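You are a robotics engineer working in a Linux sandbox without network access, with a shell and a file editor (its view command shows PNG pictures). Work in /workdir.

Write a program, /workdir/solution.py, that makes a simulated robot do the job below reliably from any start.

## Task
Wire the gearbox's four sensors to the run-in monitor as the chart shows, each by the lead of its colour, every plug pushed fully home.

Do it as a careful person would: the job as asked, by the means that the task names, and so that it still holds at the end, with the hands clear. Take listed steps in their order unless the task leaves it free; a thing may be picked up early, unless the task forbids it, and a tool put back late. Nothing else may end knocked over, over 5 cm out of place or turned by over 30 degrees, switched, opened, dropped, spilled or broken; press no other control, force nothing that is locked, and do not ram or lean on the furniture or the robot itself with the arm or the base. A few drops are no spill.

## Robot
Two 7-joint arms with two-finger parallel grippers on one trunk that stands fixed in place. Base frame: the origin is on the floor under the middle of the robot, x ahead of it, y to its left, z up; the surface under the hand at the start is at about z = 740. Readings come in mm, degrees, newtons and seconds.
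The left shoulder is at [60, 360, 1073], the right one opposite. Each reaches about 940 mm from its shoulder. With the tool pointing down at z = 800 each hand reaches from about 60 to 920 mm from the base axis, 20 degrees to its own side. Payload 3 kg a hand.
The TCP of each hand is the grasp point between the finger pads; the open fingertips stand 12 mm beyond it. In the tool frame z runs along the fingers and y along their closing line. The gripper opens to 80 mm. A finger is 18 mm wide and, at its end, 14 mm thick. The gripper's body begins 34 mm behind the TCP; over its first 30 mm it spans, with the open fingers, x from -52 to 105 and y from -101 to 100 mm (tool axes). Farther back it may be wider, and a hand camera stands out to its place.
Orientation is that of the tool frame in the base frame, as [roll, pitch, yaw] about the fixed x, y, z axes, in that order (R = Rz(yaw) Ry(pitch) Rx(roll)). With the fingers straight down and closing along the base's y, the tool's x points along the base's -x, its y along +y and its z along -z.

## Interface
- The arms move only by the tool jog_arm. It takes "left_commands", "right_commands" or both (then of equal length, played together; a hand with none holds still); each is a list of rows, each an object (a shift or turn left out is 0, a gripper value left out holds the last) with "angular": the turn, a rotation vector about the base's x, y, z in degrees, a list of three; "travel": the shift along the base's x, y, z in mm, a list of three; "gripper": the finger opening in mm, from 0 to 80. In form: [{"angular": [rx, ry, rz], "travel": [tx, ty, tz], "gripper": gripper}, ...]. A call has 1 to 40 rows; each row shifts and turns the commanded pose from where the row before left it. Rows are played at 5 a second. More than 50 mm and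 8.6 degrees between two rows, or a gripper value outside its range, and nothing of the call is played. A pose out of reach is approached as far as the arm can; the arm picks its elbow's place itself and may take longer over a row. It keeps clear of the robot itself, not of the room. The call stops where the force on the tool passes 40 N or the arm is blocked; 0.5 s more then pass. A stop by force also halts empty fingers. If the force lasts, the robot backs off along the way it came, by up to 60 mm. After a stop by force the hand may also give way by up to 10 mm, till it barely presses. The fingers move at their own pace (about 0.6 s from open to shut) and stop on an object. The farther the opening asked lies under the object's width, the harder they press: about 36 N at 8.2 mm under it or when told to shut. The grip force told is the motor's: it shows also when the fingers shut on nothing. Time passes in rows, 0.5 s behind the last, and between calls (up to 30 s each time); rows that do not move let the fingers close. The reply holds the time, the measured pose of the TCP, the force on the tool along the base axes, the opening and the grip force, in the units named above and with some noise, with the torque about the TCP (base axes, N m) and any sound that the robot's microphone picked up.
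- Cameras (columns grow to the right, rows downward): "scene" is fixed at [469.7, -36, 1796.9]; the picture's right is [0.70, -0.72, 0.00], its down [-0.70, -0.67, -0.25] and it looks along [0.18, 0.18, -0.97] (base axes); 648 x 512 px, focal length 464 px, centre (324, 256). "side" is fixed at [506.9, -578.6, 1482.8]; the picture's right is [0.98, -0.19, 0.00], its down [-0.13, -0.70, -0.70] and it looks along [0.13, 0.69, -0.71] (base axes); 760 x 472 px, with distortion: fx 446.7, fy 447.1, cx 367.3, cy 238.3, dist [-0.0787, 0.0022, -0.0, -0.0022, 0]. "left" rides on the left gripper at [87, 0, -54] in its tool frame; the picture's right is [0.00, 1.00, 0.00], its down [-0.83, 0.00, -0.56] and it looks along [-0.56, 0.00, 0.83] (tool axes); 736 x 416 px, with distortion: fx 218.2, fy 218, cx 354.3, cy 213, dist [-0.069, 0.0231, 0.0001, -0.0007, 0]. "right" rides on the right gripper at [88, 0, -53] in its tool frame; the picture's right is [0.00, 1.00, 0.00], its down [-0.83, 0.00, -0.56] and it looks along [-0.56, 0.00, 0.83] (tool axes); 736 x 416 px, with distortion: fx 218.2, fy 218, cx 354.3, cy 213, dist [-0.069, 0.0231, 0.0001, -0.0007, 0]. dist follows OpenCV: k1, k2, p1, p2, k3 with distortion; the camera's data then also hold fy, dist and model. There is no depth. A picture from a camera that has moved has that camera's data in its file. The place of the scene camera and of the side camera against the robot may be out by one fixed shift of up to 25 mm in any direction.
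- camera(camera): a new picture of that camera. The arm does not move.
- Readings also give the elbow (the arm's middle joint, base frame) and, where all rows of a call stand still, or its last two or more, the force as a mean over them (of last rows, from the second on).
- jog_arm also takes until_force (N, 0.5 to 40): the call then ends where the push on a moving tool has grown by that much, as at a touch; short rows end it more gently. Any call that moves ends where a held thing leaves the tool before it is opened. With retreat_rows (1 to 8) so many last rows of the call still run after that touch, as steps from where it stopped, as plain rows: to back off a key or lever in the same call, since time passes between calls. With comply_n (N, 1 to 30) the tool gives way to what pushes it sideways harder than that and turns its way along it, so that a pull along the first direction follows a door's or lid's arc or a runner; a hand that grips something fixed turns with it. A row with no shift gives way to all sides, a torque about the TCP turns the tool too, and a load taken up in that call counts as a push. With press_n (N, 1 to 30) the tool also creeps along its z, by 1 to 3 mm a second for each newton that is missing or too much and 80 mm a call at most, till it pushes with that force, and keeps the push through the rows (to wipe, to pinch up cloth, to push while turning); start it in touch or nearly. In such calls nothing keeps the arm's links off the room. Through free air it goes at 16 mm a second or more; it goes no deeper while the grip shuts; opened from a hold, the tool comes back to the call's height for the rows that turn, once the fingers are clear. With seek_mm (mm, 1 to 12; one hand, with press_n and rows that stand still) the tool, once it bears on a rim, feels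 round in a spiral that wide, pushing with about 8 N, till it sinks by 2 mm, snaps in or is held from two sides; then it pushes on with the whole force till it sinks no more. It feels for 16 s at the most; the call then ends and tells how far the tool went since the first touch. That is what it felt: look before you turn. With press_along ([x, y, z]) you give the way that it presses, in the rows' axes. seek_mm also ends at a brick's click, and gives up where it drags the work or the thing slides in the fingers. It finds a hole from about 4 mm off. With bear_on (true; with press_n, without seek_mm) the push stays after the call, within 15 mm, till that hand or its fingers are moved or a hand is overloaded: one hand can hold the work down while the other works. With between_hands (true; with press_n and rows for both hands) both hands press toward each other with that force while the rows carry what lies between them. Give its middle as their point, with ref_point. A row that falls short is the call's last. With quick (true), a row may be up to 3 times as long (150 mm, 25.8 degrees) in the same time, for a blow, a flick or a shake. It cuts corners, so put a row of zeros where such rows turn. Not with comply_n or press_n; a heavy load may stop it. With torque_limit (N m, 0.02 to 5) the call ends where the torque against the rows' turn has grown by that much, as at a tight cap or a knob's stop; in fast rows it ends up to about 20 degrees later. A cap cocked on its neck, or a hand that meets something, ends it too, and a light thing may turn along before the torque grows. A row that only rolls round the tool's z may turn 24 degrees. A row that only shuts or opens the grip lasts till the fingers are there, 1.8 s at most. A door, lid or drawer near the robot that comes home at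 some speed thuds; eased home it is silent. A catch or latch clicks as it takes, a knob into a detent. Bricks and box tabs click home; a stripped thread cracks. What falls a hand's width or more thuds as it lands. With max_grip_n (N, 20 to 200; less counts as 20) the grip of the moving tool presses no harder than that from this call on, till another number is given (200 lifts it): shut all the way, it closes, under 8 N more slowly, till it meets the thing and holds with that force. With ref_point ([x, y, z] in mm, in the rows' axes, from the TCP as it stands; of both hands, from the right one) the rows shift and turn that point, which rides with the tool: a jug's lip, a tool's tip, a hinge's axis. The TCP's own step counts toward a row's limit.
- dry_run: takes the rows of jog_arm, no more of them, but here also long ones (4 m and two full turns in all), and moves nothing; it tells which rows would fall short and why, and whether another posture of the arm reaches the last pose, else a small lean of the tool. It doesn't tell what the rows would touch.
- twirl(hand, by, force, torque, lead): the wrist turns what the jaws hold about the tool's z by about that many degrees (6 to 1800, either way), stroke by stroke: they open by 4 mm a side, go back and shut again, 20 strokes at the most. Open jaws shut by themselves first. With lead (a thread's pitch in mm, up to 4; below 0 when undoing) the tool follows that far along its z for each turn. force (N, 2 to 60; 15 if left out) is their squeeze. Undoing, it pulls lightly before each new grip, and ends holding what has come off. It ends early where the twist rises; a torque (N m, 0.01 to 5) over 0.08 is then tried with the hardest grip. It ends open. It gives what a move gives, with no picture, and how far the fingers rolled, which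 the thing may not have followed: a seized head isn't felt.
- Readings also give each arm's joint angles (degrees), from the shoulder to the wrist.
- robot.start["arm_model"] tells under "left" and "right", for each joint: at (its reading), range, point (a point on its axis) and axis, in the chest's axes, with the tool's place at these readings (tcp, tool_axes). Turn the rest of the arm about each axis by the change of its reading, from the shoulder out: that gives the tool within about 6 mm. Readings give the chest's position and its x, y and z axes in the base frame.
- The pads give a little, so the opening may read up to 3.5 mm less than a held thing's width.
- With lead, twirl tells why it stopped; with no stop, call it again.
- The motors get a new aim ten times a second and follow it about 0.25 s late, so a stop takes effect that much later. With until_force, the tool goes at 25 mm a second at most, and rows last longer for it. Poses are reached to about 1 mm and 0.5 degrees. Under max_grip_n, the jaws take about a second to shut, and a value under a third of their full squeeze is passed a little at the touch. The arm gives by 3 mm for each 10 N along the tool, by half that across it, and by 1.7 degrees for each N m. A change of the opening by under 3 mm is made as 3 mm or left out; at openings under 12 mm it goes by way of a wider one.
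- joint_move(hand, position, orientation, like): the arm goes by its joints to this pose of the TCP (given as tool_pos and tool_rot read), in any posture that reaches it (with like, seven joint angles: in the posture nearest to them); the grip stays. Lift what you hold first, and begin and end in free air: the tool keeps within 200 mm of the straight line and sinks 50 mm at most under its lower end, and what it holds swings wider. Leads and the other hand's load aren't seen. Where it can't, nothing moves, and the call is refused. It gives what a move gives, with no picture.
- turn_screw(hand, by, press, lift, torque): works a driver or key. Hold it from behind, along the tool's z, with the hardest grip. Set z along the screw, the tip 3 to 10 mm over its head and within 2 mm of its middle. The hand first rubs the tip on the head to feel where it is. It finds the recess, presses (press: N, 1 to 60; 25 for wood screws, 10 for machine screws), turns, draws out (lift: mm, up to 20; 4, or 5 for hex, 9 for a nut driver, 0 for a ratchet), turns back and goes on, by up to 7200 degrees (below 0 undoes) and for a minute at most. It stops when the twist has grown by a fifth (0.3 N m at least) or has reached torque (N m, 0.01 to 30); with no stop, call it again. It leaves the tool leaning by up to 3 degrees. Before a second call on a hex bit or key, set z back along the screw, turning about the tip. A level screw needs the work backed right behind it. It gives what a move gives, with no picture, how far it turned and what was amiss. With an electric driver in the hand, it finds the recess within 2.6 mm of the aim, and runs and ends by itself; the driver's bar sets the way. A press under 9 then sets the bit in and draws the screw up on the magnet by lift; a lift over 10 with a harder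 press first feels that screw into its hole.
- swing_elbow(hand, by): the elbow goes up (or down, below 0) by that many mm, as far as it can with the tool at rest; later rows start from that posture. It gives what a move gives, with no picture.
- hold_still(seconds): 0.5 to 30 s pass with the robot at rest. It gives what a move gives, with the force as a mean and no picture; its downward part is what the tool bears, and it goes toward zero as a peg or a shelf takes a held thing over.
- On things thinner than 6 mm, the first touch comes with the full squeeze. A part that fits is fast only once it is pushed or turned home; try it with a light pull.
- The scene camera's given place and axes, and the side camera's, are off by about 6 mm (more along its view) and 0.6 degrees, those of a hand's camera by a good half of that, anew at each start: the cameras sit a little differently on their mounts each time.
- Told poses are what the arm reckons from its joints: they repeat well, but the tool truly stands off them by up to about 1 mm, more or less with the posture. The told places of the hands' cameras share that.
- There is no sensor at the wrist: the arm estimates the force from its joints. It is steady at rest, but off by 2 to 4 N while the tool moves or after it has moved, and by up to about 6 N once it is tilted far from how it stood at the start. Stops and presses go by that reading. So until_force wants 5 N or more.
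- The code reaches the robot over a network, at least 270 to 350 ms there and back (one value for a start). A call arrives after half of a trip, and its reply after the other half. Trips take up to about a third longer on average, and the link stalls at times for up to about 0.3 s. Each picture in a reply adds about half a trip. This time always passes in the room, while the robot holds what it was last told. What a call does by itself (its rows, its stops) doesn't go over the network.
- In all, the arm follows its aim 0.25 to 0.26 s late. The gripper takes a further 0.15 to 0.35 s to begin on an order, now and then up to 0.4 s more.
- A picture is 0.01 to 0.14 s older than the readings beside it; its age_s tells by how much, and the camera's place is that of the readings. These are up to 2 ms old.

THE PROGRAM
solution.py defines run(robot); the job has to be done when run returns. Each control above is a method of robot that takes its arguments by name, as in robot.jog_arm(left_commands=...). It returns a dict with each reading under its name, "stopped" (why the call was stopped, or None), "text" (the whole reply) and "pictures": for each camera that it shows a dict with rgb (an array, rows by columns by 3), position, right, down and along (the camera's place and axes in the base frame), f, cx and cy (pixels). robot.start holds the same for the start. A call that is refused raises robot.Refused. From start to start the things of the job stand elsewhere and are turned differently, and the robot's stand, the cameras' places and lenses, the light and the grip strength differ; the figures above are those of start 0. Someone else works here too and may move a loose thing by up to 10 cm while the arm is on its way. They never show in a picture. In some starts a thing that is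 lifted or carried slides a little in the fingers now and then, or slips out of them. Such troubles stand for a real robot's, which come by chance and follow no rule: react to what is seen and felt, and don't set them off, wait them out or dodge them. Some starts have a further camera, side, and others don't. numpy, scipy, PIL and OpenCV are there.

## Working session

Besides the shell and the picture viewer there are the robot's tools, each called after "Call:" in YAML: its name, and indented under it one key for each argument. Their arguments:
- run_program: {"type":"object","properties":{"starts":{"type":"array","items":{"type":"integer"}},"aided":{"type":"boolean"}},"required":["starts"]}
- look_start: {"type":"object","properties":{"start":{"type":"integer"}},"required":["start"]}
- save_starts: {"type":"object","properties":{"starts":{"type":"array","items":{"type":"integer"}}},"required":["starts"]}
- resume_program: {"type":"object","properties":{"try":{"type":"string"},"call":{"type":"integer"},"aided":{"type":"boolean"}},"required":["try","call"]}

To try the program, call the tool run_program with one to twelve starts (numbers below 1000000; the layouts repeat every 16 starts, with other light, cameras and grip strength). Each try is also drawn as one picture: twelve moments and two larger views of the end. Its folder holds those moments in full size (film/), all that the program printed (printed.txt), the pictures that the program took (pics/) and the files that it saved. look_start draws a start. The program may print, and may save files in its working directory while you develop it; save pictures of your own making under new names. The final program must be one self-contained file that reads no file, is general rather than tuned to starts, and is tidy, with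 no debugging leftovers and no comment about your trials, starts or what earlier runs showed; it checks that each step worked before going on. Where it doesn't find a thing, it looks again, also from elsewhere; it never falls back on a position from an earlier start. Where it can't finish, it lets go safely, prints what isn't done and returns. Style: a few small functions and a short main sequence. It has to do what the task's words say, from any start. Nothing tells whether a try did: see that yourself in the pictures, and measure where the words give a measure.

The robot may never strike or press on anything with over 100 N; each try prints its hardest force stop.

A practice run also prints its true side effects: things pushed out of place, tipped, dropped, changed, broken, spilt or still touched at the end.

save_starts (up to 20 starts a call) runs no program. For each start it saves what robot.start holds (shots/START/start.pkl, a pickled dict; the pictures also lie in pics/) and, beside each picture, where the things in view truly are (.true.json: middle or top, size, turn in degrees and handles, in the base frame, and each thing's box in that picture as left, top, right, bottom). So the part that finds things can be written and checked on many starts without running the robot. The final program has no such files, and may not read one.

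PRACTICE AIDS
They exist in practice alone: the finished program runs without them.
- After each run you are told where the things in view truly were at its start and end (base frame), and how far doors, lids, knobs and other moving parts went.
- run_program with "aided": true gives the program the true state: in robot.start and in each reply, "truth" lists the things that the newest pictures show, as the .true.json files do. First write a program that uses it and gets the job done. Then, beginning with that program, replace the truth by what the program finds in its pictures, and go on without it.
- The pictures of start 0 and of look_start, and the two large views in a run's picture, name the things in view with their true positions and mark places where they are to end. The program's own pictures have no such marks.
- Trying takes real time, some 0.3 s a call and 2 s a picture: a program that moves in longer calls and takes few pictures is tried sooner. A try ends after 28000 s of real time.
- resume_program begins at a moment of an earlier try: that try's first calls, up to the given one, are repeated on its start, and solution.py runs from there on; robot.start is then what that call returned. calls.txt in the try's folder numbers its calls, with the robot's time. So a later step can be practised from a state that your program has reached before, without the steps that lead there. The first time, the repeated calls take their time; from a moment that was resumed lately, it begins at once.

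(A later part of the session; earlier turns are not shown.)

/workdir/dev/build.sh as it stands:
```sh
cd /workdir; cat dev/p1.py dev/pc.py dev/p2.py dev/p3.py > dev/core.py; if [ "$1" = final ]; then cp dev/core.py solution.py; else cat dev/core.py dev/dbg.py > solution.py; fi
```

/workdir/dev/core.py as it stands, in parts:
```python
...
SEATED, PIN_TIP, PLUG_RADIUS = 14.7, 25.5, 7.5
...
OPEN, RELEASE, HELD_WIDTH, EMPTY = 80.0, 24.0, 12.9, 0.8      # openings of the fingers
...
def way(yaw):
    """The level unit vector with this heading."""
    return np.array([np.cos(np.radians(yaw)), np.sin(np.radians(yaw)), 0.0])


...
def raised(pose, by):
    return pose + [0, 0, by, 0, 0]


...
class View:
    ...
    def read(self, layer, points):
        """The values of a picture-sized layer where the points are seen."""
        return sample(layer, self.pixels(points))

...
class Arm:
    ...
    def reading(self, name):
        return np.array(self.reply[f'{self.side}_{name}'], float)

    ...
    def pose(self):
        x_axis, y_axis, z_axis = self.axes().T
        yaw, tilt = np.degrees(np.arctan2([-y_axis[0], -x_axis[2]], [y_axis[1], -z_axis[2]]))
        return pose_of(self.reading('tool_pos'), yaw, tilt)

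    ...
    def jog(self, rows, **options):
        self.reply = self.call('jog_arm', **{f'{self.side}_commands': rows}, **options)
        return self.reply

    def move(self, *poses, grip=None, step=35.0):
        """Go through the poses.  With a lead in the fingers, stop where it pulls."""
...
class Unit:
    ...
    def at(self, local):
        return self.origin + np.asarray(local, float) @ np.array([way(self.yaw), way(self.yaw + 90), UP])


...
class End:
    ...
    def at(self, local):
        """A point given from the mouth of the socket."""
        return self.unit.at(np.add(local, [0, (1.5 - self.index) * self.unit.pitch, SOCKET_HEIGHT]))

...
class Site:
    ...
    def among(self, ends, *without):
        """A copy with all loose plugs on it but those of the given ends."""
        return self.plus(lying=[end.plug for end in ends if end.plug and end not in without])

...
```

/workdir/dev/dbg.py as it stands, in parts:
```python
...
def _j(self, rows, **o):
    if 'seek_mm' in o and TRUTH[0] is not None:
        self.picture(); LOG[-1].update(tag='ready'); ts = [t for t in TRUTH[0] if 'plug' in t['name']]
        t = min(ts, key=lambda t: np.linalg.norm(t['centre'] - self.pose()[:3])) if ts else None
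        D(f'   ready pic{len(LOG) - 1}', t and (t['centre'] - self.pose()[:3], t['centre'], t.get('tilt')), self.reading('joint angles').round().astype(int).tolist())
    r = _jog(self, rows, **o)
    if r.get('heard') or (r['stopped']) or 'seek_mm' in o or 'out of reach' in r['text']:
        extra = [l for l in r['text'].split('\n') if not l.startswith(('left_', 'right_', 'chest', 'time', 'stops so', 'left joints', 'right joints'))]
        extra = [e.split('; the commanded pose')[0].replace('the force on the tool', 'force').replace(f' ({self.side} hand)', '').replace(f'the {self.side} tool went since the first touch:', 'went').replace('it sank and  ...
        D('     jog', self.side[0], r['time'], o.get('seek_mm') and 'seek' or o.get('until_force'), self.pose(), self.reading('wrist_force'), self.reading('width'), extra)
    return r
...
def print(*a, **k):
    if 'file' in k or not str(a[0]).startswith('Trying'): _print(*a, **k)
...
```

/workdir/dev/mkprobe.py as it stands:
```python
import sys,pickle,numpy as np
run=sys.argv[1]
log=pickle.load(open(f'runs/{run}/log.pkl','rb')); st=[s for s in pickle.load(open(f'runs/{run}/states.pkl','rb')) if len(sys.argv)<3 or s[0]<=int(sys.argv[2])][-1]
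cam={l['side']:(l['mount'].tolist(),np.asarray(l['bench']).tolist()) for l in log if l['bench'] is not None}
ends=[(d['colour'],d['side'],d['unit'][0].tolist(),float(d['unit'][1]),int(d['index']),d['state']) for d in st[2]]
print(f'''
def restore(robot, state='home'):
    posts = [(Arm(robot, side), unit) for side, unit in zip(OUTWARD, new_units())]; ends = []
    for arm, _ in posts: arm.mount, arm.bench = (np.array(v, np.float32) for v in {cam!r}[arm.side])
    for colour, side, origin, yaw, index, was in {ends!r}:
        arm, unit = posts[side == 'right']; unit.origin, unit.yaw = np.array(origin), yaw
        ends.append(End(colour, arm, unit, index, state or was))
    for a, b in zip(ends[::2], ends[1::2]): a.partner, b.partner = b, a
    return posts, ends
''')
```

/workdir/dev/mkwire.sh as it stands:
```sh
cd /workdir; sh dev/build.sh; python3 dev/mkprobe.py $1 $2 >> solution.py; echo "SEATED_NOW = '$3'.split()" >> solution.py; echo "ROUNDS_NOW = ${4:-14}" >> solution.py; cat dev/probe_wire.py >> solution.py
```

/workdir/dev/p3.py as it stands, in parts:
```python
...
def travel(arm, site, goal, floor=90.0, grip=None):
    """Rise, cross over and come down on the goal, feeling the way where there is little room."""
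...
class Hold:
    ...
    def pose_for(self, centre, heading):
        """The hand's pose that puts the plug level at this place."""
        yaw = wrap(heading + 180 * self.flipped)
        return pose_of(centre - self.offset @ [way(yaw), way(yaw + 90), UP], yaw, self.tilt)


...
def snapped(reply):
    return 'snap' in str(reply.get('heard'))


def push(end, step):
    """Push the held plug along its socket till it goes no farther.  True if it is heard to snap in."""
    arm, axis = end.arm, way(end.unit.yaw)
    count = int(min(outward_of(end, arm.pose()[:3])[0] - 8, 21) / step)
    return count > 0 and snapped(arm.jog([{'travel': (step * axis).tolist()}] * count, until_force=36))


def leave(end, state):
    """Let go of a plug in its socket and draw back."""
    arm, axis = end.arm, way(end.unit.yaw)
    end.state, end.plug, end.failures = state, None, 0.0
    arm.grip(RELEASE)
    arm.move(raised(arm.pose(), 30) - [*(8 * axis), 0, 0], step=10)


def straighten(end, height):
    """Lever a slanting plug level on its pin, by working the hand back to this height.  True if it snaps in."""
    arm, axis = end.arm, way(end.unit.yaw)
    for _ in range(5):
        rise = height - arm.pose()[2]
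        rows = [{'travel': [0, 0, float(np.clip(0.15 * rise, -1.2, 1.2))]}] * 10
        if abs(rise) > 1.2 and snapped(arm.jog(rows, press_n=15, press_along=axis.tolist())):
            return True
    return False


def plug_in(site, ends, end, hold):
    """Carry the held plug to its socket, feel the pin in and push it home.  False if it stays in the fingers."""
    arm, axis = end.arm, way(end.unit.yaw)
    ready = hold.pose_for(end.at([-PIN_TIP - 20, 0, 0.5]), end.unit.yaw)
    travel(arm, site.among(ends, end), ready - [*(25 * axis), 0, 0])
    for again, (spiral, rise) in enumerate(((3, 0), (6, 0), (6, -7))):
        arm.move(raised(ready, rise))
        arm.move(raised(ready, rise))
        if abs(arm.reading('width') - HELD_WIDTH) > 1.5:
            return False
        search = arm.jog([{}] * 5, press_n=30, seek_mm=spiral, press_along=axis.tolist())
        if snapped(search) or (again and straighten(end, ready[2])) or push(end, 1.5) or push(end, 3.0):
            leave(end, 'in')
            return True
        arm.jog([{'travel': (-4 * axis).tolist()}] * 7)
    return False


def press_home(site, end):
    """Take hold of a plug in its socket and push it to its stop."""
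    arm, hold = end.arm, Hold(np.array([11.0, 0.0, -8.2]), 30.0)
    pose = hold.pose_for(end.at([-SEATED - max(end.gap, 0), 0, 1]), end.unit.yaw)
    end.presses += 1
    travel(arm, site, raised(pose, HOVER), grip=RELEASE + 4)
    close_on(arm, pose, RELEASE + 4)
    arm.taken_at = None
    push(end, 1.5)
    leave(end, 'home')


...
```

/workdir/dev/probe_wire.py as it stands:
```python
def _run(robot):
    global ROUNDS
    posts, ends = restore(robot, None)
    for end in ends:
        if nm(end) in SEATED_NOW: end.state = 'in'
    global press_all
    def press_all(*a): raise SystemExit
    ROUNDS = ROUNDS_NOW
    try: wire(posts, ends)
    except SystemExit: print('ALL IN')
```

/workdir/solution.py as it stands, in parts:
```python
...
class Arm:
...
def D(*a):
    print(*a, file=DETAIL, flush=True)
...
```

```bash
cd /workdir; cat > dev/t36.py <<'E'
import re,glob,collections
import numpy as np
for f in sorted(glob.glob('runs/0[2-5]*/detail.txt')):
    L=open(f).read().split('\n')
    for i,l in enumerate(L):
        m=re.search(r"seek \[([-\d. ]+)\].*went \[([-\d., ]+)\]",l)
        if not m: continue
        w=[float(x) for x in m.group(2).split(',')]
        ok='snap' in l
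        j=i+1;n=0
        while not ok and j<len(L) and 'jog' in L[j]:
            n+=1
            if 'snap' in L[j]: ok=True
            j+=1
        r=re.search(r"ready pic\d+ \(array\(\[([-\d., ]+)\]\), \[([-\d., ]+)\], (\d+)",L[i-1])
        if r and ('snap' not in l): print(f.split('/')[1], w, ok, n, r.group(1), r.group(2).split(',')[2], r.group(3))
E
python3 dev/t36.py | head -100
```

```text
020_start54 [3.2, -0.5, 2.2] True 1  9.7, -0.3, -7.8  786.0 90
020_start54 [3.0, 0.5, 1.3] False 2  5.2, -0.2, -5.   789.0 78
020_start54 [2.6, -0.2, -0.3] True 1  2.6, -0.1, -6.   788.0 84
020_start55 [3.8, 0.1, 6.5] False 1 11. , -0.2, -9.9  786.0 90
020_start55 [5.0, 0.2, 3.7] False 0  -5.6,  -0.8, -11.4  784.0 85
020_start57 [2.4, -0.2, 1.2] True 1  6.5,  1.4, -8.1  787.0 90
020_start57 [3.3, -1.0, 4.2] True 1 10.8,  0.9, -7.9  787.0 93
020_start57 [1.1, 0.5, 1.2] False 0  -3.7,  -0.8, -12.5  780.0 105
020_start57 [1.0, 0.3, 0.9] False 0  -7.7,  -0.5, -12.4  781.0 106
020_start57 [3.8, -0.6, 3.1] True 1 12. , -0.2, -6.5  786.0 90
020_start62 [3.6, -0.7, 2.4] True 1 11.5,  0.2, -8.8  786.0 90
036_start93 [0.2, -0.1, -3.0] False 0  4.9, -0.1, -6.3  789.0 105
037_start93 [0.3, -1.0, -3.0] False 0  4.9,  0.2, -5.9  789.0 106
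037_start93 [2.5, -0.2, -3.9] False 1  4.7, -0.4, -5.7  784.0 108
037_start93 [0.0, -0.8, -3.3] False 0  4.8,  0. , -6.2  795.0 104
037_start93 [0.8, 0.7, 1.5] False 1  4.3,  0.2, -6.2  778.0 105
053_start135 [3.9, -1.5, 11.0] False 0  7.6,  0.2, -3.4  791.0 63
054_start135 [2.3, 0.1, 5.3] True 1  9.6,  0.3, -3.7  791.0 66
055_start93 [0.1, -0.3, -3.3] False 3  5.4,  0.2, -6.1  789.0 105
055_start93 [0.0, -1.3, 6.4] False 2  1.6, -0.3, -5.6  790.0 127
056_start135 [5.2, 0.0, 9.6] False 1  7.8,  0. , -2.9  791.0 63
056_start135 [2.9, -0.9, 12.0] False 3 -1.4,  0. , -3.4  791.0 44
056_start135 [0.6, -3.5, 0.0] False 1 -2.5,  0. , -2.8  784.0 40
056_start135 [2.5, -0.1, 3.5] False 2  2. ,  0.2, -5.6  789.0 75
056_start135 [2.7, 0.1, 3.8] False 2  2.1,  0. , -5.6  789.0 76
056_start135 [4.4, -0.6, 7.7] False 2  1.2,  0.1, -4.9  782.0 82
```

```bash
cd /workdir; python3 - <<'E'
s=open('dev/p3.py').read()
old=s[s.index('def straighten('):s.index('def press_home(')]
new='''def straighten(end, height):
    """A slanting plug forces the hand off this height as its pin enters: lever it level.  True if it snaps in."""
    arm, axis = end.arm, way(end.unit.yaw)
    off = arm.pose()[2] - height
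    for goal in (height, height - 4 * np.sign(off)) if abs(off) > 3 else ():
        for _ in range(4):
            rise = goal - arm.pose()[2]
            rows = [{'travel': [0, 0, float(np.clip(0.15 * rise, -1.2, 1.2))]}] * 10
            if abs(rise) > 1.2 and snapped(arm.jog(rows, press_n=15, press_along=axis.tolist())):
                return True
        if push(end, 1.5):
            return True
    return False


def plug_in(site, ends, end, hold):
    """Carry the held plug to its socket, feel the pin in and push it home.  False if it stays in the fingers."""
    arm, axis = end.arm, way(end.unit.yaw)
    ready = hold.pose_for(end.at([-PIN_TIP - 20, 0, 0.5]), end.unit.yaw)
    travel(arm, site.among(ends, end), ready - [*(25 * axis), 0, 0])
    for spiral, rise in ((3, 0), (6, 0), (6, -7)):
        arm.move(raised(ready, rise))
        arm.move(raised(ready, rise))
        if abs(arm.reading('width') - HELD_WIDTH) > 1.5:
            return False
        search = arm.jog([{}] * 5, press_n=30, seek_mm=spiral, press_along=axis.tolist())
        if snapped(search) or straighten(end, ready[2]) or push(end, 1.5) or push(end, 3.0):
            leave(end, 'in')
            return True
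        arm.jog([{'travel': (-4 * axis).tolist()}] * 7)
    return False


'''
open('dev/p3.py','w').write(s.replace(old,new))
s=open('dev/dbg.py').read()
s=s.replace("or 'seek_mm' in o or 'out of reach'","or 'press_n' in o or 'out of reach'")
open('dev/dbg.py','w').write(s)
E
sh dev/mkwire.sh 051_start135 34 "gg gm ym" 2
```

```text
(no output)
```

Call:
resume_program:
  try: "051_start135"
  call: 373
  aided: true

```text
start 135: the program ran to its end; ended at 1134 s after 61 calls; force stops 2, the hardest at 44 N; side effects: none; picture: runs/057_start135/film.png
truly, at the start (base frame, mm): red lead middle [774.0, 85.0, 743.0]; red plug middle [752.0, 369.0, 747.0], turned 5.0 degrees; red plug middle [795.0, -199.0, 747.0], turned 5.0 degrees; blue lead middle [683.0, 98.0, 743.0]; blue plug middle [725.0, 376.0, 747.0], turned -10.0 degrees; blue plug middle [663.0, -185.0, 747.0], turned -5.0 degrees; yellow lead middle [694.0, 253.0, 743.0]; yellow plug middle [632.0, 530.0, 747.0], turned 13.0 degrees; yellow plug middle [757.0, -25.0, 747.0], turned 13.0 degrees; green lead middle [552.0, 232.0, 743.0]; green plug middle [495.0, 511.0, 747.0], turned 12.0 degrees; green plug middle [610.0, -46.0, 747.0], turned 12.0 degrees
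truly, at the end (base frame, mm): red lead middle [620.0, 182.0, 751.0]; red plug middle [569.0, 444.0, 747.0], turned 3.0 degrees; red plug middle [768.0, 14.0, 787.0], turned 83.0 degrees; blue lead middle [644.0, 125.0, 743.0]; blue plug middle [603.0, 403.0, 747.0], turned 3.0 degrees; blue plug middle [665.0, -153.0, 747.0], turned -4.0 degrees; yellow lead middle [661.0, 154.0, 761.0]; yellow plug middle [769.0, 320.0, 785.0], turned -88.0 degrees; yellow plug middle [770.0, -38.0, 786.0], turned -94.0 degrees; green lead middle [635.0, 185.0, 758.0]; green plug middle [770.0, 260.0, 786.0], turned -87.0 degrees; green plug middle [769.0, 66.0, 785.0], turned 91.0 degrees
rm yg
```

```bash
cd /workdir; cut -c1-220 runs/057_start135/detail.txt
```

```text
t=985.9 pic0 rg[-222,93]90 rm[-162,74]-63 yg[-156,89]90 bg[-181,55]96 bm[-120,195]-94
  -> plug rm
   grasp ([-11.0, 0.0, 8.192304845413265, 0.0, 30.0], 0.5)
   hold [11.   0.  -8.8] True 13.7
   ready pic3 (array([ 6.8, -0.4, -4.1]), [735.0, 14.0, 791.0], 64) [44, 54, -18, 90, -14, 13, 50]
     jog r 1036.2 seek [757.8  13.8 801.    0.1  28.8] [-1.1 -1.3  0.2] 13.7 ['went [1.9, -0.8, 6.9]', 'stopped in row 5: sank']
     jog r 1039.0 None [758.6  14.1 799.8  -0.1  29.4] [-16.5  -6.3  14.3] 13.4 []
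     jog r 1041.8 None [758.6  14.6 793.6  -0.1  29.6] [-15.3  -6.9  15.8] 13.4 []
     jog r 1044.6 None [758.6  14.6 793.5  -0.1  29.5] [-13.9  -6.3  12.5] 13.4 []
     jog r 1047.5 None [759.1  14.6 793.1  -0.1  29.2] [-16.   -7.    9.8] 13.4 []
     jog r 1049.8 36 [762.5  14.2 790.2  -0.1  30.2] [-0.3 -0.9  3.8] 13.4 ['stopped in row 8: force passed its limit at 44 N (the readings are from after the stop)']
     jog r 1051.7 36 [762.6  14.1 790.1  -0.   30.2] [ 1.1 -0.2  0.9] 13.4 ['stopped in row 6: force passed its limit at 40 N (the readings are from after the stop)']
     jog r 1054.2 36 [764.2  14.3 789.5  -0.1  31.6] [ 1.  -2.2  2.7] 13.4 ['heard: snap', 'stopped in row 9: force rose']
t=1077.1 pic4 rg[-217,93]92 yg[-156,90]90 bg[-181,55]95 bm[-120,195]-95
  -> plug yg
   grasp ([-9.0, 0.0, 7.65449273936192, -30.0, 20.0], 2.6)
   hold [ 9.   0.  -7.8] True 12.6
   ready pic7 (array([15. ,  1.3, -9.4]), [745.0, 319.0, 784.0], 90) [-4, 41, 6, 111, -23, 9, 22]
     jog l 1121.4 seek [757.3 318.3 794.3  -0.3  15.6] [-4.1  0.3  1.6] 12.6 ['went [9.8, 0.3, 1.0]', 'heard: snap', 'stopped in row 5: sank']
```

```bash
cd /workdir; grep -n -E "^t=|->" runs/035_start93/detail.txt | cut -c1-150 | sed -n 14,34p
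```

```text
35:  -> plug gg
39:t=548.5 pic37 rg[-141,20]92 rm[-89,237]-69 gm[-112,135]-85 bg[-315,273]139 bm[-159,-63]-81
40:  -> plug rm
44:t=619.1 pic40 rg[-146,9]96 gm[-112,140]-87 bg[-315,274]140 bm[-159,-63]-82
45:  -> plug rg
49:t=685.5 pic43 gm[-111,139]-85 bg[-251,249]-168 bm[-181,-221]-132
50:  -> plug bg
54:t=760.4 pic46 gm[-111,139]-87 bm[-181,-221]-133
55:  -> plug bm
65:t=888.9 pic49 gm[-109,160]-73 bm[-159,74]-2
66:  -> plug bm
77:t=1022.7 pic52 gm[-110,155]-70 bm[-191,58]-76
78:  -> plug bm
88:t=1163.1 pic55 gm[-110,154]-82 bm[-184,82]-81
89:  -> plug bm
99:t=1303.0 pic58 gm[-110,154]-82 bm[-174,86]-73
100:  -> plug bm
110:t=1443.9 pic61 gm[-110,155]-71 bm[-160,104]-56
111:  -> plug bm
122:t=1585.8 pic64 gm[-109,155]-71 bm[-211,77]-81
123:  -> plug bm
```

```bash
cd /workdir; sh dev/mkwire.sh 035_start93 55 "rg rm yg ym gg bg" 3
```

```text
(no output)
```

Call:
resume_program:
  try: "035_start93"
  call: 419
  aided: true

```text
start 93: the program ran to its end; ended at 1759 s after 180 calls; force stops 20, the hardest at 46 N; side effects: none; picture: runs/058_start93/film.png
truly, at the start (base frame, mm): red lead middle [576.0, -119.0, 743.0]; red plug middle [550.0, 164.0, 747.0], turned 6.0 degrees; red plug middle [602.0, -403.0, 747.0], turned 6.0 degrees; blue lead middle [677.0, 98.0, 743.0]; blue plug middle [693.0, 383.0, 747.0], turned -6.0 degrees; blue plug middle [664.0, -186.0, 747.0], turned -2.0 degrees; yellow lead middle [634.0, -113.0, 743.0]; yellow plug middle [658.0, 161.0, 747.0], turned -21.0 degrees; yellow plug middle [649.0, -394.0, 747.0], turned 3.0 degrees; green lead middle [605.0, -28.0, 743.0]; green plug middle [605.0, 253.0, 747.0], turned -8.0 degrees; green plug middle [615.0, -311.0, 747.0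], turned 1.0 degrees
truly, at the end (base frame, mm): red lead middle [572.0, 20.0, 760.0]; red plug middle [669.0, 239.0, 786.0], turned -87.0 degrees; red plug middle [669.0, -186.0, 785.0], turned 93.0 degrees; blue lead middle [519.0, -7.0, 759.0]; blue plug middle [670.0, 180.0, 786.0], turned 89.0 degrees; blue plug middle [445.0, -214.0, 751.0], turned 25.0 degrees; yellow lead middle [569.0, -85.0, 757.0]; yellow plug middle [670.0, 120.0, 786.0], turned -89.0 degrees; yellow plug middle [670.0, -238.0, 786.0], turned 93.0 degrees; green lead middle [566.0, -50.0, 752.0]; green plug middle [670.0, 60.0, 786.0], turned -90.0 degrees; green plug middle [575.0, -314.0, 747.0], turned -170.0 degrees
bm nosnap bm nosnap bm nosnap
```

```bash
cd /workdir; cut -c1-220 runs/058_start93/detail.txt
```

```text
t=1172.6 pic0 gm[-110,155]-81 bm[-185,83]-86
  -> plug bm
   grasp ([-11.0, 0.0, 8.192304845413265, 0.0, 30.0], 0.5)
   hold [11.   0.  -9.7] True 12.9
   ready pic3 (array([-4.7, -0.1, -6. ]), [625.0, -83.0, 789.0], 107) [62, 45, -28, 119, 47, -2, -1]
     jog r 1225.0 seek [666.3 -89.1 800.3  -0.3  30. ] [-10.4   0.1   4.5] 12.9 ['went [0.0, -6.4, 3.7]']
     jog r 1227.8 None [666.  -88.7 796.4  -0.3  30.5] [-14.4  -0.7  12.9] 12.9 []
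     jog r 1230.0 36 [666.1 -88.9 795.9  -0.6  31. ] [-6.2 -0.8  2.7] 12.9 ['stopped in row 7: force passed its limit at 42 N (the readings are from after the stop)']
     jog r 1232.8 None [666.3 -88.3 795.5  -0.7  31.7] [-13.2  -2.3  14.1] 12.9 []
     jog r 1235.9 None [666.5 -88.  794.5  -0.7  32.3] [-14.4  -3.   23. ] 12.9 []
     jog r 1237.7 None [664.8 -88.  784.3  -0.3  31.5] [-2.6 -0.2 -0.3] 12.9 ['stopped in row 5: force passed its limit at 40 N (the readings are from after the stop)']
     jog r 1240.5 None [665.7 -86.7 791.   -0.2  32. ] [-13.9  -1.3  -7.7] 12.9 []
     jog r 1242.5 36 [666.7 -86.5 790.7  -0.2  33. ] [-3.6 -1.1  1. ] 12.9 ['stopped in row 7: force passed its limit at 40 N (the readings are from after the stop)']
   ready pic4 (array([-5.2,  0.3, -6.2]), [624.0, -82.0, 789.0], 116) [61, 44, -27, 119, 46, -3, -1]
     jog r 1273.5 seek [668.2 -84.1 805.4  -0.6  32.2] [-9.8  0.7  3.7] 12.9 ['went [4.4, -1.2, 11.1]']
     jog r 1276.3 None [668.3 -84.6 795.9  -0.7  32.6] [-15.7   0.3  10.9] 12.9 []
     jog r 1278.4 36 [668.5 -84.7 795.5  -0.8  33.1] [-6.1 -0.9  2.6] 12.9 ['stopped in row 6: force passed its limit at 45 N (the readings are from after the stop)']
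     jog r 1281.3 None [668.9 -84.6 795.   -0.9  33.6] [-15.7  -4.   13.4] 12.9 []
     jog r 1284.2 None [668.9 -84.7 794.2  -0.9  34.3] [-15.2  -3.5  21.6] 12.9 []
     jog r 1286.6 None [667.5 -83.9 783.1  -0.6  33.8] [-5.9 -2.3  0.4] 12.9 ['stopped in row 9: force passed its limit at 40 N (the readings are from after the stop)']
     jog r 1289.5 None [668.6 -83.5 791.2  -0.3  34.5] [-15.6  -1.7  -7.6] 12.9 []
     jog r 1291.6 36 [669.2 -83.4 790.9  -0.3  35.3] [-4.3 -1.8  0.3] 12.9 ['stopped in row 6: force passed its limit at 40 N (the readings are from after the stop)']
   ready pic5 (array([-6.2, -0.7, -7.5]), [623.0, -82.0, 780.0], 124) [60, 45, -26, 119, 44, -4, 1]
     jog r 1321.4 seek [663.6 -78.6 791.1  -0.2  30.2] [-8.3  2.3 -3.4] 12.9 ['went [-0.5, 3.6, 3.7]']
     jog r 1324.2 None [663.8 -78.6 793.5  -0.2  30.5] [-14.    0.6  -6.7] 12.9 []
     jog r 1327.2 None [670.  -79.8 801.1  -0.5  29.6] [-13.6  -1.9   1.8] 12.9 []
     jog r 1330.2 None [670.  -79.1 799.7  -0.4  30.5] [-14.   -1.8  12.6] 12.9 []
     jog r 1333.1 None [670.2 -79.  798.9  -0.5  31.3] [-16.3  -3.8  25.6] 12.9 []
     jog r 1334.9 36 [670.4 -79.1 798.7  -0.6  31.6] [-5.4 -1.1  2.6] 12.9 ['stopped in row 5: force passed its limit at 44 N (the readings are from after the stop)']
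     jog r 1338.4 36 [670.7 -79.3 798.2  -0.8  32.2] [-6.3 -2.8  1.5] 12.9 ['stopped in row 4: force passed its limit at 44 N (the readings are from after the stop)']
   NOT IN
     jog r 1359.1 10 [ 496.1 -228.9  764.5  -90.2   29.7] [0.4 0.5 3.2] 12.9 ['stopped in row 9: force rose']
   laid [-189,68] [764.6 -90.3  29.6]
t=1386.1 pic6 gm[-110,155]-81 bm[-187,60]-85
  -> plug bm
   grasp ([-11.0, 0.0, 8.192304845413265, 0.0, 30.0], 0.5)
   hold [11.   0.  -9.8] True 13.7
   ready pic9 (array([ 9.1,  0. , -6.6]), [639.0, -83.0, 788.0], 108) [60, 44, -26, 120, 39, -4, 4]
     jog r 1444.1 seek [656.4 -80.6 794.4  -0.5  30.1] [-6.  -0.4  0. ] 12.9 ['went [4.2, 2.3, -0.2]']
     jog r 1447.8 36 [663.9 -79.8 787.8  -0.1  30.6] [-6.3  1.1 -1.8] 12.9 ['stopped in row 14: force passed its limit at 41 N (the readings are from after the stop)']
     jog r 1449.8 36 [665.1 -79.7 787.7  -0.2  31.3] [-8.3 -0.7  0.2] 12.9 ['stopped in row 4: force rose']
   ready pic10 (array([ 4.6,  0. , -3.2]), [634.0, -83.0, 792.0], 145) [59, 43, -26, 120, 37, -5, 6]
     jog r 1476.2 seek [664.7 -80.1 802.9  -0.2  29.8] [-7.5 -1.  -0.4] 12.9 ['went [0.0, 3.1, 7.1]']
     jog r 1479.0 None [665.4 -78.3 796.3  -0.1  30.5] [-16.   -0.3   6.6] 12.9 []
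     jog r 1481.4 36 [667.  -78.7 795.4  -0.4  32.2] [-6.1 -0.8  3.7] 12.9 ['stopped in row 8: force passed its limit at 43 N (the readings are from after the stop)']
     jog r 1484.2 None [667.1 -78.3 794.9  -0.6  32.8] [-16.6  -3.8  14.3] 12.9 []
     jog r 1487.1 None [667.2 -78.3 785.9  -0.2  33.3] [-0.5  1.4  1.2] 12.9 ['stopped in row 10: force passed its limit at 40 N (the readings are from after the stop)']
     jog r 1489.9 None [667.2 -77.7 791.9  -0.1  33.4] [-11.1   0.7  -0.9] 12.9 []
     jog r 1492.4 36 [668.3 -76.9 790.8  -0.2  34.6] [-4.3  0.1  0.3] 12.9 ['stopped in row 7: force passed its limit at 41 N (the readings are from after the stop)']
     jog r 1495.9 36 [669.7 -76.8 789.5  -0.2  35.9] [-2.   0.5  0.1] 12.9 ['stopped in row 3: force passed its limit at 46 N (the readings are from after the stop)']
   ready pic11 (array([ 2.8, -0.3, -2.6]), [632.0, -83.0, 786.0], 157) [59, 44, -25, 120, 36, -5, 7]
     jog r 1522.2 seek [664.1 -83.5 794.7  -0.2  30.6] [-10.5   3.6   2. ] 12.9 ['went [0.1, -1.3, 6.6]']
     jog r 1526.2 36 [667.9 -83.1 793.3  -0.2  34. ] [-6.2  1.6  1.3] 12.9 ['stopped in row 2: force passed its limit at 44 N (the readings are from after the stop)']
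   NOT IN
     jog r 1542.6 10 [ 495.7 -209.2  768.4  -89.9   30.1] [-3.4  0.4  8. ] 12.9 ['stopped in row 7: force rose']
   laid [-190,48] [769.9 -89.9  30.1]
t=1570.0 pic12 gm[-110,155]-81 bm[-204,57]-130
  -> plug bm
   grasp ([-11.0, 0.0, 8.192304845413265, 0.0, 30.0], 0.5)
   hold [11.   0.  -9.6] True 12.9
   ready pic15 (array([ 6.7, -0.3, -7.1]), [636.0, -83.0, 788.0], 105) [64, 46, -29, 117, 58, -2, -10]
     jog r 1629.4 seek [654.6 -83.1 791.2  -0.6  29.9] [-8.8 -1.4  2. ] 12.9 ['went [0.1, -0.2, -3.3]']
     jog r 1632.3 None [654.5 -83.  794.1  -0.   29.5] [-14.8  -0.1  -3.6] 12.9 []
     jog r 1634.7 36 [655.  -83.9 793.1  -0.2  29.3] [-3.  -0.2  1.8] 12.9 ['stopped in row 8: force passed its limit at 43 N (the readings are from after the stop)']
     jog r 1637.7 None [655.  -81.8 798.9  -0.   28.5] [-16.8  -1.2  -3.5] 12.9 []
     jog r 1640.0 36 [655.3 -81.3 798.5  -0.1  28.4] [-4.6  0.5  2.2] 12.9 ['stopped in row 8: force passed its limit at 42 N (the readings are from after the stop)']
     jog r 1643.5 36 [660.8 -81.1 792.2  -0.1  27.8] [-1.3 -1.3  0.2] 12.9 ['stopped in row 13: force rose']
     jog r 1645.6 36 [661.5 -80.6 790.8  -0.2  28.3] [-4.   0.   0.6] 12.9 ['stopped in row 5: force rose']
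   ready pic16 (array([ 2.2,  0.4, -6.1]), [632.0, -82.0, 789.0], 125) [63, 46, -28, 118, 53, -2, -6]
     jog r 1671.5 seek [661.9 -84.8 801.5  -0.   30.2] [-7.7  2.8  1.6] 12.9 ['went [0.0, -1.8, 6.7]']
     jog r 1674.3 None [662.2 -85.  793.5  -0.1  30.4] [-16.9   1.2   7.2] 12.9 []
     jog r 1677.2 None [662.3 -85.2 792.7  -0.1  30. ] [-14.6   2.3   2.7] 12.9 []
     jog r 1680.2 None [662.3 -85.2 793.1  -0.1  29.7] [-16.5   1.4  -2. ] 12.9 []
     jog r 1683.0 None [662.  -85.8 797.4  -0.1  29.7] [-13.8   1.6  -3.3] 12.9 []
     jog r 1685.6 36 [663.7 -85.8 794.7  -0.2  30.4] [-3.9  1.6  2.7] 12.9 ['stopped in row 9: force passed its limit at 42 N (the readings are from after the stop)']
     jog r 1688.5 None [664.  -83.8 790.7   0.   30.6] [-12.3   1.5   4.5] 12.9 []
     jog r 1690.8 36 [664.9 -83.3 788.5  -0.1  31.3] [-9.   0.5 -0.6] 12.9 ['stopped in row 8: force passed its limit at 44 N (the readings are from after the stop)']
     jog r 1694.6 36 [667.  -83.1 786.5  -0.2  33.3] [-6.1 -0.5  3.4] 12.9 ['stopped in row 3: force passed its limit at 42 N (the readings are from after the stop)']
   ready pic17 (array([ 0.6, -0.2, -5.7]), [630.0, -82.0, 783.0], 137) [61, 46, -26, 118, 49, -4, -4]
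     jog r 1720.8 seek [664.3 -85.5 793.1  -0.2  30.9] [-8.9  1.   1.7] 12.9 ['went [-0.2, -2.8, 4.7]']
     jog r 1724.1 36 [667.7 -85.7 791.1  -0.3  33.8] [-7.2 -1.7  1.2] 12.9 ['stopped in row 9: force passed its limit at 40 N (the readings are from after the stop)']
   NOT IN
     jog r 1745.5 10 [ 445.6 -208.8  768.   -89.9   29.9] [-2.3  1.   5.4] 12.9 ['stopped in row 8: force rose']
   laid [-240,48] [768.1 -90.   29.9]
```

```bash
cd /workdir; cat dev/probe_flat.py dev/probe_pitch.py dev/mkp.sh; cut -c1-200 runs/052_start135/printed.txt runs/036_start93/printed.txt runs/037_start93/printed.txt
```

```text
def tell(robot, colour, near, tag):
    r = robot.camera(camera='right'); ts = [t for t in r['truth'] if t['name'].startswith(colour + ' plug')]
    if not ts: return _print(tag, 'not in view')
    t = min(ts, key=lambda t: np.linalg.norm(t['centre'] - near)); _print(tag, {k: (np.round(v, 1).tolist() if not isinstance(v, str) else v) for k, v in t.items() if k not in ('box', 'name', 'size')})
def _run(robot):
    posts, ends = restore(robot, None)
    site = survey(posts, ends, (0, 0))
    end = [e for e in ends if nm(e) == WHICH][0]; arm = end.arm; plug = end.plug
    tell(robot, end.colour, plug.centre, 'before')
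    make_room(posts, arm)
    for along in (-3, -14):
        pose = pose_of(plug.centre + along * way(plug.heading) + 12 * UP, plug.heading, 0)
        travel(arm, site, raised(pose, 45), grip=3)
        tell(robot, end.colour, plug.centre, 'over')
        _print(arm.feel(pose), arm.pose())
        tell(robot, end.colour, plug.centre, 'pressed')
        arm.move(raised(pose, 60)); arm.jog([{}] * 10)
        tell(robot, end.colour, plug.centre, 'after')
        arm.look()
def truth_of(end, tag):
    end.arm.picture()
    ts = [t for t in TRUTH[0] if 'plug' in t['name'] and end.colour in t['name']]
    t = min(ts, key=lambda t: np.linalg.norm(t['centre'] - end.arm.pose()[:3])) if ts else None
    print(tag, end.arm.pose(), end.arm.reading('width'), end.arm.reading('wrist_force'), t and (t['centre'], t.get('tilt')))
def _run(robot):
    posts, ends = restore(robot, None)
    site = survey(posts, ends, (0, 0))
    end, _ = next_step(site, ends); arm = end.arm
    make_room(posts, arm)
    hold = pick(site, ends, end, True)
    axis = way(end.unit.yaw)
    ready = hold.pose_for(end.at([-PIN_TIP - 20, 0, 0.5]), end.unit.yaw)
    travel(arm, site.among(ends, end), ready - [*(25 * axis), 0, 0])
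    for rise in (0, -6, 6, -11):
        arm.move(raised(ready, rise)); arm.move(raised(ready, rise)); truth_of(end, f'ready {rise}')
        r = arm.jog([{}] * 5, press_n=12, seek_mm=3, press_along=axis.tolist()); truth_of(end, f"  seek {bool(r['stopped'])} {r.get('heard')}")
        if r['stopped']:
            off = ready[:3] - arm.pose()[:3]; off -= (off @ axis) * axis
            r = arm.jog([{'travel': (off / 8).tolist()}] * 8 + [{}] * 3, press_n=12, press_along=axis.tolist()); truth_of(end, f"  level {r['stopped']} {r.get('heard')}")
            done = snapped(r) or push(end, 1.5); truth_of(end, f'  push {done}')
            if done: break
        arm.jog([{'travel': (-4 * axis).tolist()}] * 7)
cd /workdir; sh dev/build.sh; python3 dev/mkprobe.py $1 $2 >> solution.py; echo "WHICH = '$3'" >> solution.py; cat dev/$4 >> solution.py
before {'centre': [621.0, -32.0, 753.0], 'yaw': -5.0, 'tilt': 63, 'foot_top_z': [733.0, 774.0]}
over {'centre': [621.0, -32.0, 753.0], 'yaw': -5.0, 'tilt': 63, 'foot_top_z': [733.0, 774.0]}
6.837025462771629 [622.9 -30.  766.4 -63.   -0.1]
pressed {'centre': [623.0, -35.0, 747.0], 'yaw': 42.0, 'tilt': 90, 'foot_top_z': [737.0, 757.0]}
after {'centre': [627.0, -36.0, 752.0], 'yaw': 1.0, 'tilt': 67, 'foot_top_z': [733.0, 772.0]}
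over {'centre': [627.0, -36.0, 752.0], 'yaw': 1.0, 'tilt': 67, 'foot_top_z': [733.0, 772.0]}
3.7130935306767507 [617.5 -20.4 763.2 -62.9   0.3]
pressed {'centre': [630.0, -41.0, 748.0], 'yaw': 45.0, 'tilt': 91, 'foot_top_z': [738.0, 757.0]}
after {'centre': [636.0, -42.0, 753.0], 'yaw': 5.0, 'tilt': 66, 'foot_top_z': [733.0, 772.0]}

side 5 [604.6 -82.6 795.4  -0.5  30.2] 12.9 {'centre': [609.0, -82.0, 789.0], 'size': [15.0, 15.0, 50.0], 'yaw': 99.0, 'tilt': 106, 'foot_top_z': [772.0, 805.0]}
side ready 7 [629.1 -82.9 795.3   0.1  29.8] 12.9 {'centre': [635.0, -83.0, 789.0], 'size': [15.0, 15.0, 50.0], 'yaw': 99.0, 'tilt': 105, 'foot_top_z': [773.0, 805.0]}
joint angles: [44.4, 21.7, -33.9, 124.1, 75.5, 58.4, -131.7]
left_elbow: [221.0, 267.0, 1340.9]
right_tool_pos: [656.0, -83.0, 791.4]
right_tool_rot: [-179.6, 29.6, -179.9]
right_wrist_force: [-10.1, -3.9, 2.4]
right_mean force: [-8.14, 0.08, 1.6]
right_torque: [0.27, 0.13, 0.01]
right_width: 12.9
right_grasp_force: 43.1
right_joint angles: [59.3, 47.4, -27.8, 114.3, 42.9, -0.3, 0.7]
right_elbow: [237.1, -136.9, 1233.0]
right joints allow a turn about the tool's z of: [140.0, -300.0]
the right tool went since the first touch: [0.2, -0.1, -3.0]
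chest position: [-0.4, 0.0, 1072.9]
chest axes: [[1.0, 0.0, 0.0003], [0.0, 1.0, -0.0001], [-0.0003, 0.0001, 1.0]]
stops so far: 5, the hardest at 43 N
after seek 9 [656.  -83.  791.4  -0.1  29.6] 12.9 {'centre': [661.0, -83.0, 785.0], 'size': [15.0, 15.0, 50.0], 'yaw': 99.0, 'tilt': 106, 'foot_top_z': [768.0, 802.0]}
bm
ready 0 [629.1 -82.2 794.9  -0.4  30.2] 13.3 [-1.2 -1.   1.4] ([634.0, -82.0, 789.0], 106)
  seek False None [656.3 -83.6 792.   -0.4  30. ] 12.9 [-12.1  -4.2   3.1] ([661.0, -84.0, 786.0], 108)
ready -6 [629.3 -82.6 789.7  -0.2  30. ] 12.9 [-1.5 -0.1  2.7] ([634.0, -83.0, 784.0], 108)
  seek True None [658.9 -82.6 784.9   0.6  30.5] 12.9 [-2.3 -1.1  1.1] ([664.0, -83.0, 779.0], 107)
  level None None [658.9 -82.8 786.8   0.7  29.2] 12.9 [-14.3  -1.1 -10.4] ([664.0, -83.0, 780.0], 104)
  push False [659.7 -82.7 786.9   0.7  28.9] 12.9 [-7.  -1.3  4.3] ([664.0, -82.0, 781.0], 104)
ready 6 [629.2 -83.  801.2  -0.2  29.9] 12.9 [-1.5 -1.2  0.2] ([634.0, -83.0, 795.0], 104)
  seek False None [656.2 -83.6 798.8  -0.6  29.8] 12.9 [-9.4 -1.2  2.2] ([661.0, -84.0, 792.0], 104)
ready -11 [629.7 -82.2 784.2  -0.1  30.3] 12.9 [-0.6 -0.7  1.5] ([634.0, -82.0, 778.0], 105)
  seek True None [659.  -81.5 786.8  -1.4  28.1] 12.9 [-3.   0.3  0.3] ([664.0, -82.0, 780.0], 104)
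  level None None [659.  -81.7 787.5  -1.2  26.8] 12.9 [-12.6   2.  -11.9] ([663.0, -82.0, 781.0], 103)
  push False [659.5 -81.7 787.6  -1.3  26.9] 12.9 [-3.9  0.2  1.1] ([664.0, -82.0, 781.0], 103)
bm
```

```bash
cd /workdir; cat > dev/t37.py <<'E'
import re,glob,collections
C=collections.Counter()
for f in sorted(glob.glob('runs/0[2-5]*/detail.txt')):
    L=open(f).read().split('\n')
    for i,l in enumerate(L):
        m=re.search(r"seek \[([-\d. ]+)\].*went \[([-\d., ]+)\]'(.*)",l)
        if not m or 'snap' in l: continue
        ok=False; j=i+1
        while not ok and j<len(L) and 'jog' in L[j] and 'seek' not in L[j]:
            ok='snap' in L[j]; j+=1
        k=re.sub(r'\d+','',m.group(3))[:70]
        C[k,ok]+=1
        if 'sank' not in k and ok: print(f,l[:200])
for k,v in sorted(C.items()): print(k,v)
E
python3 dev/t37.py
```

```text
runs/020_start54/detail.txt      jog l 546.6 seek [755.6 219.  796.6   0.9  19.5] [-3.2  3.2  0.2] 13.0 ['went [3.2, -0.5, 2.2]']
runs/020_start54/detail.txt      jog l 700.1 seek [762.2 279.3 793.4   1.   20. ] [-8.8  8.4  2.1] 13.1 ['went [2.6, -0.2, -0.3]']
runs/020_start57/detail.txt      jog r 572.2 seek [657.9 -87.3 795.6   0.3  29.7] [-11.7  -1.7   1.1] 13.0 ['went [2.4, -0.2, 1.2]']
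runs/020_start57/detail.txt      jog r 653.3 seek [ 655.6 -140.3  798.8    1.5   29.7] [-7.3 12.3 -0.5] 12.8 ['went [3.3, -1.0, 4.2]']
runs/020_start57/detail.txt      jog l 892.8 seek [654.6 279.8 795.7   0.2  19.8] [-3.9  4.6 -1.9] 12.8 ['went [3.8, -0.6, 3.1]']
runs/020_start62/detail.txt      jog l 217.7 seek [754.6 169.1 796.5   0.5  19.9] [-1.9  3.2  0.6] 12.8 ['went [3.6, -0.7, 2.4]']
runs/022_start66/detail.txt      jog r 955.6 seek [ 654.3 -135.7  795.1    1.6   30.4] [-6.7 14.8  2.8] 12.8 ['went [2.0, -1.4, 2.7]']
runs/022_start67/detail.txt      jog r 187.2 seek [705.5  18.4 795.3  -0.7  29.6] [-6.7 -4.1 -0.7] 12.8 ['went [3.5, 0.0, 1.1]']
runs/024_start78/detail.txt      jog l 314.7 seek [755.1 169.2 794.7  -0.2  19.5] [-7.  -4.7 -2.5] 13.0 ['went [3.7, -0.1, 2.2]']
runs/024_start86/detail.txt      jog r 288.8 seek [ 752.9 -137.5  794.    -0.3   29.6] [-4.4 -6.  -0.5] 12.9 ['went [3.9, 0.5, -0.2]']
runs/030_start80/detail.txt      jog l 232.6 seek [657.3 209.3 796.6   0.6  18.9] [-9.1  1.   0.7] 13.0 ['went [4.1, -0.3, 2.9]']
runs/030_start80/detail.txt      jog r 364.6 seek [645.5  68.5 794.1  -0.2  29.5] [-7.6  0.6 -2.4] 12.7 ['went [4.8, -0.4, 0.1]']
runs/030_start87/detail.txt      jog l 454.8 seek [755.  260.4 796.9  -1.7  19.6] [-9.6  1.6 -5.4] 12.9 ['went [3.8, 0.8, 3.0]']
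runs/045_start117/detail.txt      jog r 639.7 seek [705.7 -34.7 796.    0.5  29.9] [-9.7  1.5  4.1] 12.9 ['went [2.8, -0.5, 3.2]']
runs/045_start119/detail.txt      jog l 881.2 seek [754.2 261.5 796.2  -2.   19.4] [-8.   6.6  5.6] 13.0 ['went [3.6, 1.7, 2.1]']
runs/046_start126/detail.txt      jog l 404.4 seek [753.9 108.7 794.    1.9  20.7] [-8.3  1.9 -0.8] 12.8 ['went [4.1, -1.2, 0.9]']
runs/046_start126/detail.txt      jog r 486.9 seek [758.2 -83.3 795.4  -0.1  30.2] [-6.2  3.6  4. ] 12.8 ['went [4.4, 0.0, 1.4]']
(", 'stopped in row : force passed its limit at  N (the readings are fro", False) 1
(", 'stopped in row : sank']", False) 59
(", 'stopped in row : sank']", True) 31
(", 'stopped in row : the held thing left the tool']", False) 2
(']', False) 32
(']', True) 17
```

```bash
cd /workdir; grep -h "seek" runs/0[2-5]*/detail.txt | grep -v "stopped in" | grep -v snap | sed -E 's/.*went \[([^]]*)\].*/\1/' | sort -n | tr '\n' ';'; echo; python3 - <<'E'
import re
t=open('runs/058_start93/calls.txt').read().split('\n')
print([l[:200] for l in t if 'seek' in l][:2])
E
grep -n "since the first touch" -r runs/036_start93/printed.txt | head -3
```

```text
-0.5, 3.6, 3.7;-0.2, -2.8, 4.7;     jog l 1007.0 seek [581.  221.3 792.5  -0.4  20.2] [ 0.4  0.2 -1. ] 13.9 ['left hand out of reach, approached as far as the arm can: row 2, 3, 4, 5 (row 2: joint 3 at its end (1 is at the shoulder); short '];     jog l 1194.9 seek [577.7 222.  792.   -0.3  20.1] [-1.   1.  -1.7] 12.9 ['left hand out of reach, approached as far as the arm can: row 1, 2, 3, 4, 5 (row 1: joint 3 at its end (1 is at the shoulder); sho'];     jog l 1218.7 seek [578.7 221.6 793.   -0.3  20.1] [-0.6  0.3 -0.7] 12.9 ['left hand out of reach, approached as far as the arm can: row 1, 2, 3, 4, 5 (row 1: joint 3 at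 its end (1 is at the shoulder); sho'];     jog l 1311.6 seek [578.6 220.5 794.1  -0.5  19.9] [-1.6  1.6 -1. ] 12.9 ['left hand out of reach, approached as far as the arm can: row 1, 2, 3, 4, 5 (row 1: joint 3 at its end (1 is at the shoulder); sho'];     jog l 1334.3 seek [581.6 221.8 794.1  -0.5  19.9] [-1.1  1.  -0.7] 12.9 ['left hand out of reach, approached as far as the arm can: row 2, 3, 4, 5 (row 2: joint 3 at its end (1 is at the shoulder); short '];     jog l 1426.8 seek [582.7 221.1 793.8  -0.3  20.4] [-0.9  1.4 -1. ] 12.9 ['left hand out of reach, approached as far as the arm can: row 3, 4, 5 (row 3: joint 3 at its end (1 is at the shoulder); short by '];     jog l 1448.6 seek [580.9 222.  792.8  -0.3  20.2] [ 0.   0.6 -0.4] 12.9 ['left hand out of reach, approached as far as the arm can: row 2, 3, 4, 5 (row 2: joint 3 at its end (1 is at the shoulder); short '];     jog l 1541.4 seek [580.7 221.3 793.4  -0.4  20. ] [-0.7  1.5 -1.2] 12.9 ['left hand out of reach, approached as far as the arm can: row 2, 3, 4, 5 (row 2: joint 3 at its end (1 is at the shoulder); short '];     jog l 1564.1 seek [578.1 222.3 792.9  -0.1  19.7] [-0.8  0.6 -1. ] 12.9 ['left hand out of reach, approached as far as the arm can: row 1, 2, 3, 4, 5 (row 1: joint 3 at its end (1 is at the shoulder); sho'];     jog l 314.0 seek [579.2 222.1 793.2  -0.4  20.2] [-1.3  0.7 -2.6] 12.9 ['left hand out of reach, approached as far as the arm can: row 2, 3, 4, 5 (row 2: joint 3 at its end (1 is at the shoulder); short '];     jog l 337.3 seek [577.4 221.9 792.8  -0.4  19.8] [-0.5  0.1 -1.8] 12.9 ['left hand out of reach, approached as far as the arm can: row 1, 2, 3, 4, 5 (row 1: joint 3 at its end (1 is at the shoulder); sho'];     jog l 426.9 seek [579.7 222.  794.4  -0.1  20. ] [-1.6 -0.2 -1.6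] 12.9 ['left hand out of reach, approached as far as the arm can: row 2, 3, 4, 5 (row 2: joint 3 at its end (1 is at the shoulder); short '];     jog l 449.6 seek [580.9 223.  793.2  -0.5  20.3] [-0.9  0.  -2. ] 12.9 ['left hand out of reach, approached as far as the arm can: row 2, 3, 4, 5 (row 2: joint 3 at its end (1 is at the shoulder); short '];     jog l 540.5 seek [578.7 221.9 793.2  -0.6  19.9] [-0.2  0.5 -0.8] 12.9 ['left hand out of reach, approached as far as the arm can: row 1, 2, 3, 4, 5 (row 1: joint 3 at its end (1 is at the shoulder); sho'];     jog l 562.4 seek [582.9 221.2 791.9  -0.7  20.4] [-0.4  0.6 -1.4] 12.9 ['left hand out of reach, approached as far as the arm can: row 3, 4, 5 (row 3: joint 3 at its end (1 is at the shoulder); short by '];     jog l 652.3 seek [580.8 222.6 792.4  -0.5  20.1] [-0.6  0.8 -0.8] 12.9 ['left hand out of reach, approached as far as the arm can: row 2, 3, 4, 5 (row 2: joint 3 at its end (1 is at the shoulder); short '];     jog l 675.2 seek [576.8 223.1 791.9  -0.5  20.1] [-1.1  0.7 -1.2] 12.9 ['left hand out of reach, approached as far as the arm can: row 1, 2, 3, 4, 5 (row 1: joint 3 at its end (1 is at the shoulder); sho'];     jog l 767.0 seek [581.8 221.1 792.3  -0.2  19.9] [-1.3  0.  -1.9] 12.9 ['left hand out of reach, approached as far as the arm can: row 2, 3, 4, 5 (row 2: joint 3 at its end (1 is at the shoulder); short '];     jog l 788.9 seek [580.8 222.4 792.1  -0.5  19.9] [-1.4 -0.3 -1.4] 12.9 ['left hand out of reach, approached as far as the arm can: row 2, 3, 4, 5 (row 2: joint 3 at its end (1 is at the shoulder); short '];     jog l 791.0 seek [583.6 242.4 793.3   0.   20.4] [ 2.5 -1.9  0.6] 12.9 ['left hand out of reach, approached as far as the arm can: row 2, 3, 4, 5 (row 2: joint 3 at its end (1 is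 at the shoulder); short '];     jog l 814.6 seek [583.4 242.4 792.9   0.   20.3] [ 0.5 -2.2  0.1] 12.9 ['left hand out of reach, approached as far as the arm can: row 2, 3, 4, 5 (row 2: joint 3 at its end (1 is at the shoulder); short '];     jog l 873.9 seek [577.3 222.3 792.5  -0.2  20.1] [ 0.4  0.8 -0.6] 12.9 ['left hand out of reach, approached as far as the arm can: row 1, 2, 3, 4, 5 (row 1: joint 3 at its end (1 is at the shoulder); sho'];     jog l 897.6 seek [577.1 222.9 792.6  -0.5  19.9] [-0.9  0.5 -0.8] 12.9 ['left hand out of reach, approached as far as the arm can: row 1, 2, 3, 4, 5 (row 1: joint 3 at its end (1 is at the shoulder); sho'];     jog l 984.7 seek [579.  221.4 792.8  -0.4  20.1] [-0.4  1.2 -0.4] 13.9 ['left hand out of reach, approached as far as the arm can: row 1, 2, 3, 4, 5 (row 1: joint 3 at its end (1 is at the shoulder); sho'];0.0, -0.8, -3.3;0.0, -0.9, 6.6;0.0, -1.3, 6.4;0.0, -1.8, 6.7;0.0, -6.4, 3.7;0.0, 3.1, 7.1;0.0, 5.5, 2.6;0.1, -0.2, -3.3;0.1, -0.3, -3.3;0.1, -1.3, 6.6;0.1, 0.3, -3.0;0.1, 6.5, 1.1;0.2, -0.1, -3.0;0.3, -1.0, -3.0;1.4, -0.5, 7.9;1.7, -4.2, 1.9;2.0, -1.4, 2.7;2.2, -3.0, 0.2;2.4, -0.2, 1.2;2.6, -0.2, -0.3;2.6, -1.5, 7.9;2.7, -1.5, -1.9;2.8, -0.5, 3.2;3.1, 1.0, -4.6;3.2, -0.5, 2.2;3.3, -1.0, 4.2;3.3, 2.3, 2.3;3.5, 0.0, 1.1;3.5, 1.0, -8.3;3.6, -0.7, 2.4;3.6, 1.7, 2.1;3.7, -0.1, 2.2;3.7, -1.8, -0.1;3.8, -0.6, 3.1;3.8, 0.1, 6.5;3.8, 0.8, 3.0;3.9, 0.5, -0.2;4.1, -0.3, 2.9;4.1, -1.2, 0.9;4.2, 2.3, -0.2;4.4, -1.2, 11.1;4.4, 0.0, 1.4;4.7, -0.2, -0.6;4.8, -0.4, 0.1;5.6, -1.6, -2.7;5.9, 0.4, -2.3;27.2, -1.1, -7.2;
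[]
15:the right tool went since the first touch: [0.2, -0.1, -3.0]
```

```bash
cd /workdir; python3 - <<'E'
s=open('dev/p3.py').read()
old=s[s.index("        search = arm.jog([{}] * 5"):s.index("            leave(end, 'in')")]
new='''        search = arm.jog([{}] * 5, press_n=30, seek_mm=spiral, press_along=axis.tolist())
        entered = np.dot(search.get(f'the {arm.side} tool went since the first touch', 2 * axis), axis) > 1
        if snapped(search) or (entered and (straighten(end, ready[2]) or push(end, 1.5) or push(end, 3.0))):
'''
s=s.replace(old,new).replace('(6, -7)','(6, -8)')
open('dev/p3.py','w').write(s)
E
sh dev/mkwire.sh 035_start93 55 "rg rm yg ym gg bg" 3; cat >> solution.py <<'E'
_jj = Arm.jog
def _jk(self, rows, **o):
    r = _jj(self, rows, **o)
    if 'seek_mm' in o and not KEYS: KEYS.append(1); D({k: v for k, v in r.items() if 'touch' in k or 'went' in k}, list(r))
    return r
KEYS = []
Arm.jog = _jk
E
```

```text
(no output)
```

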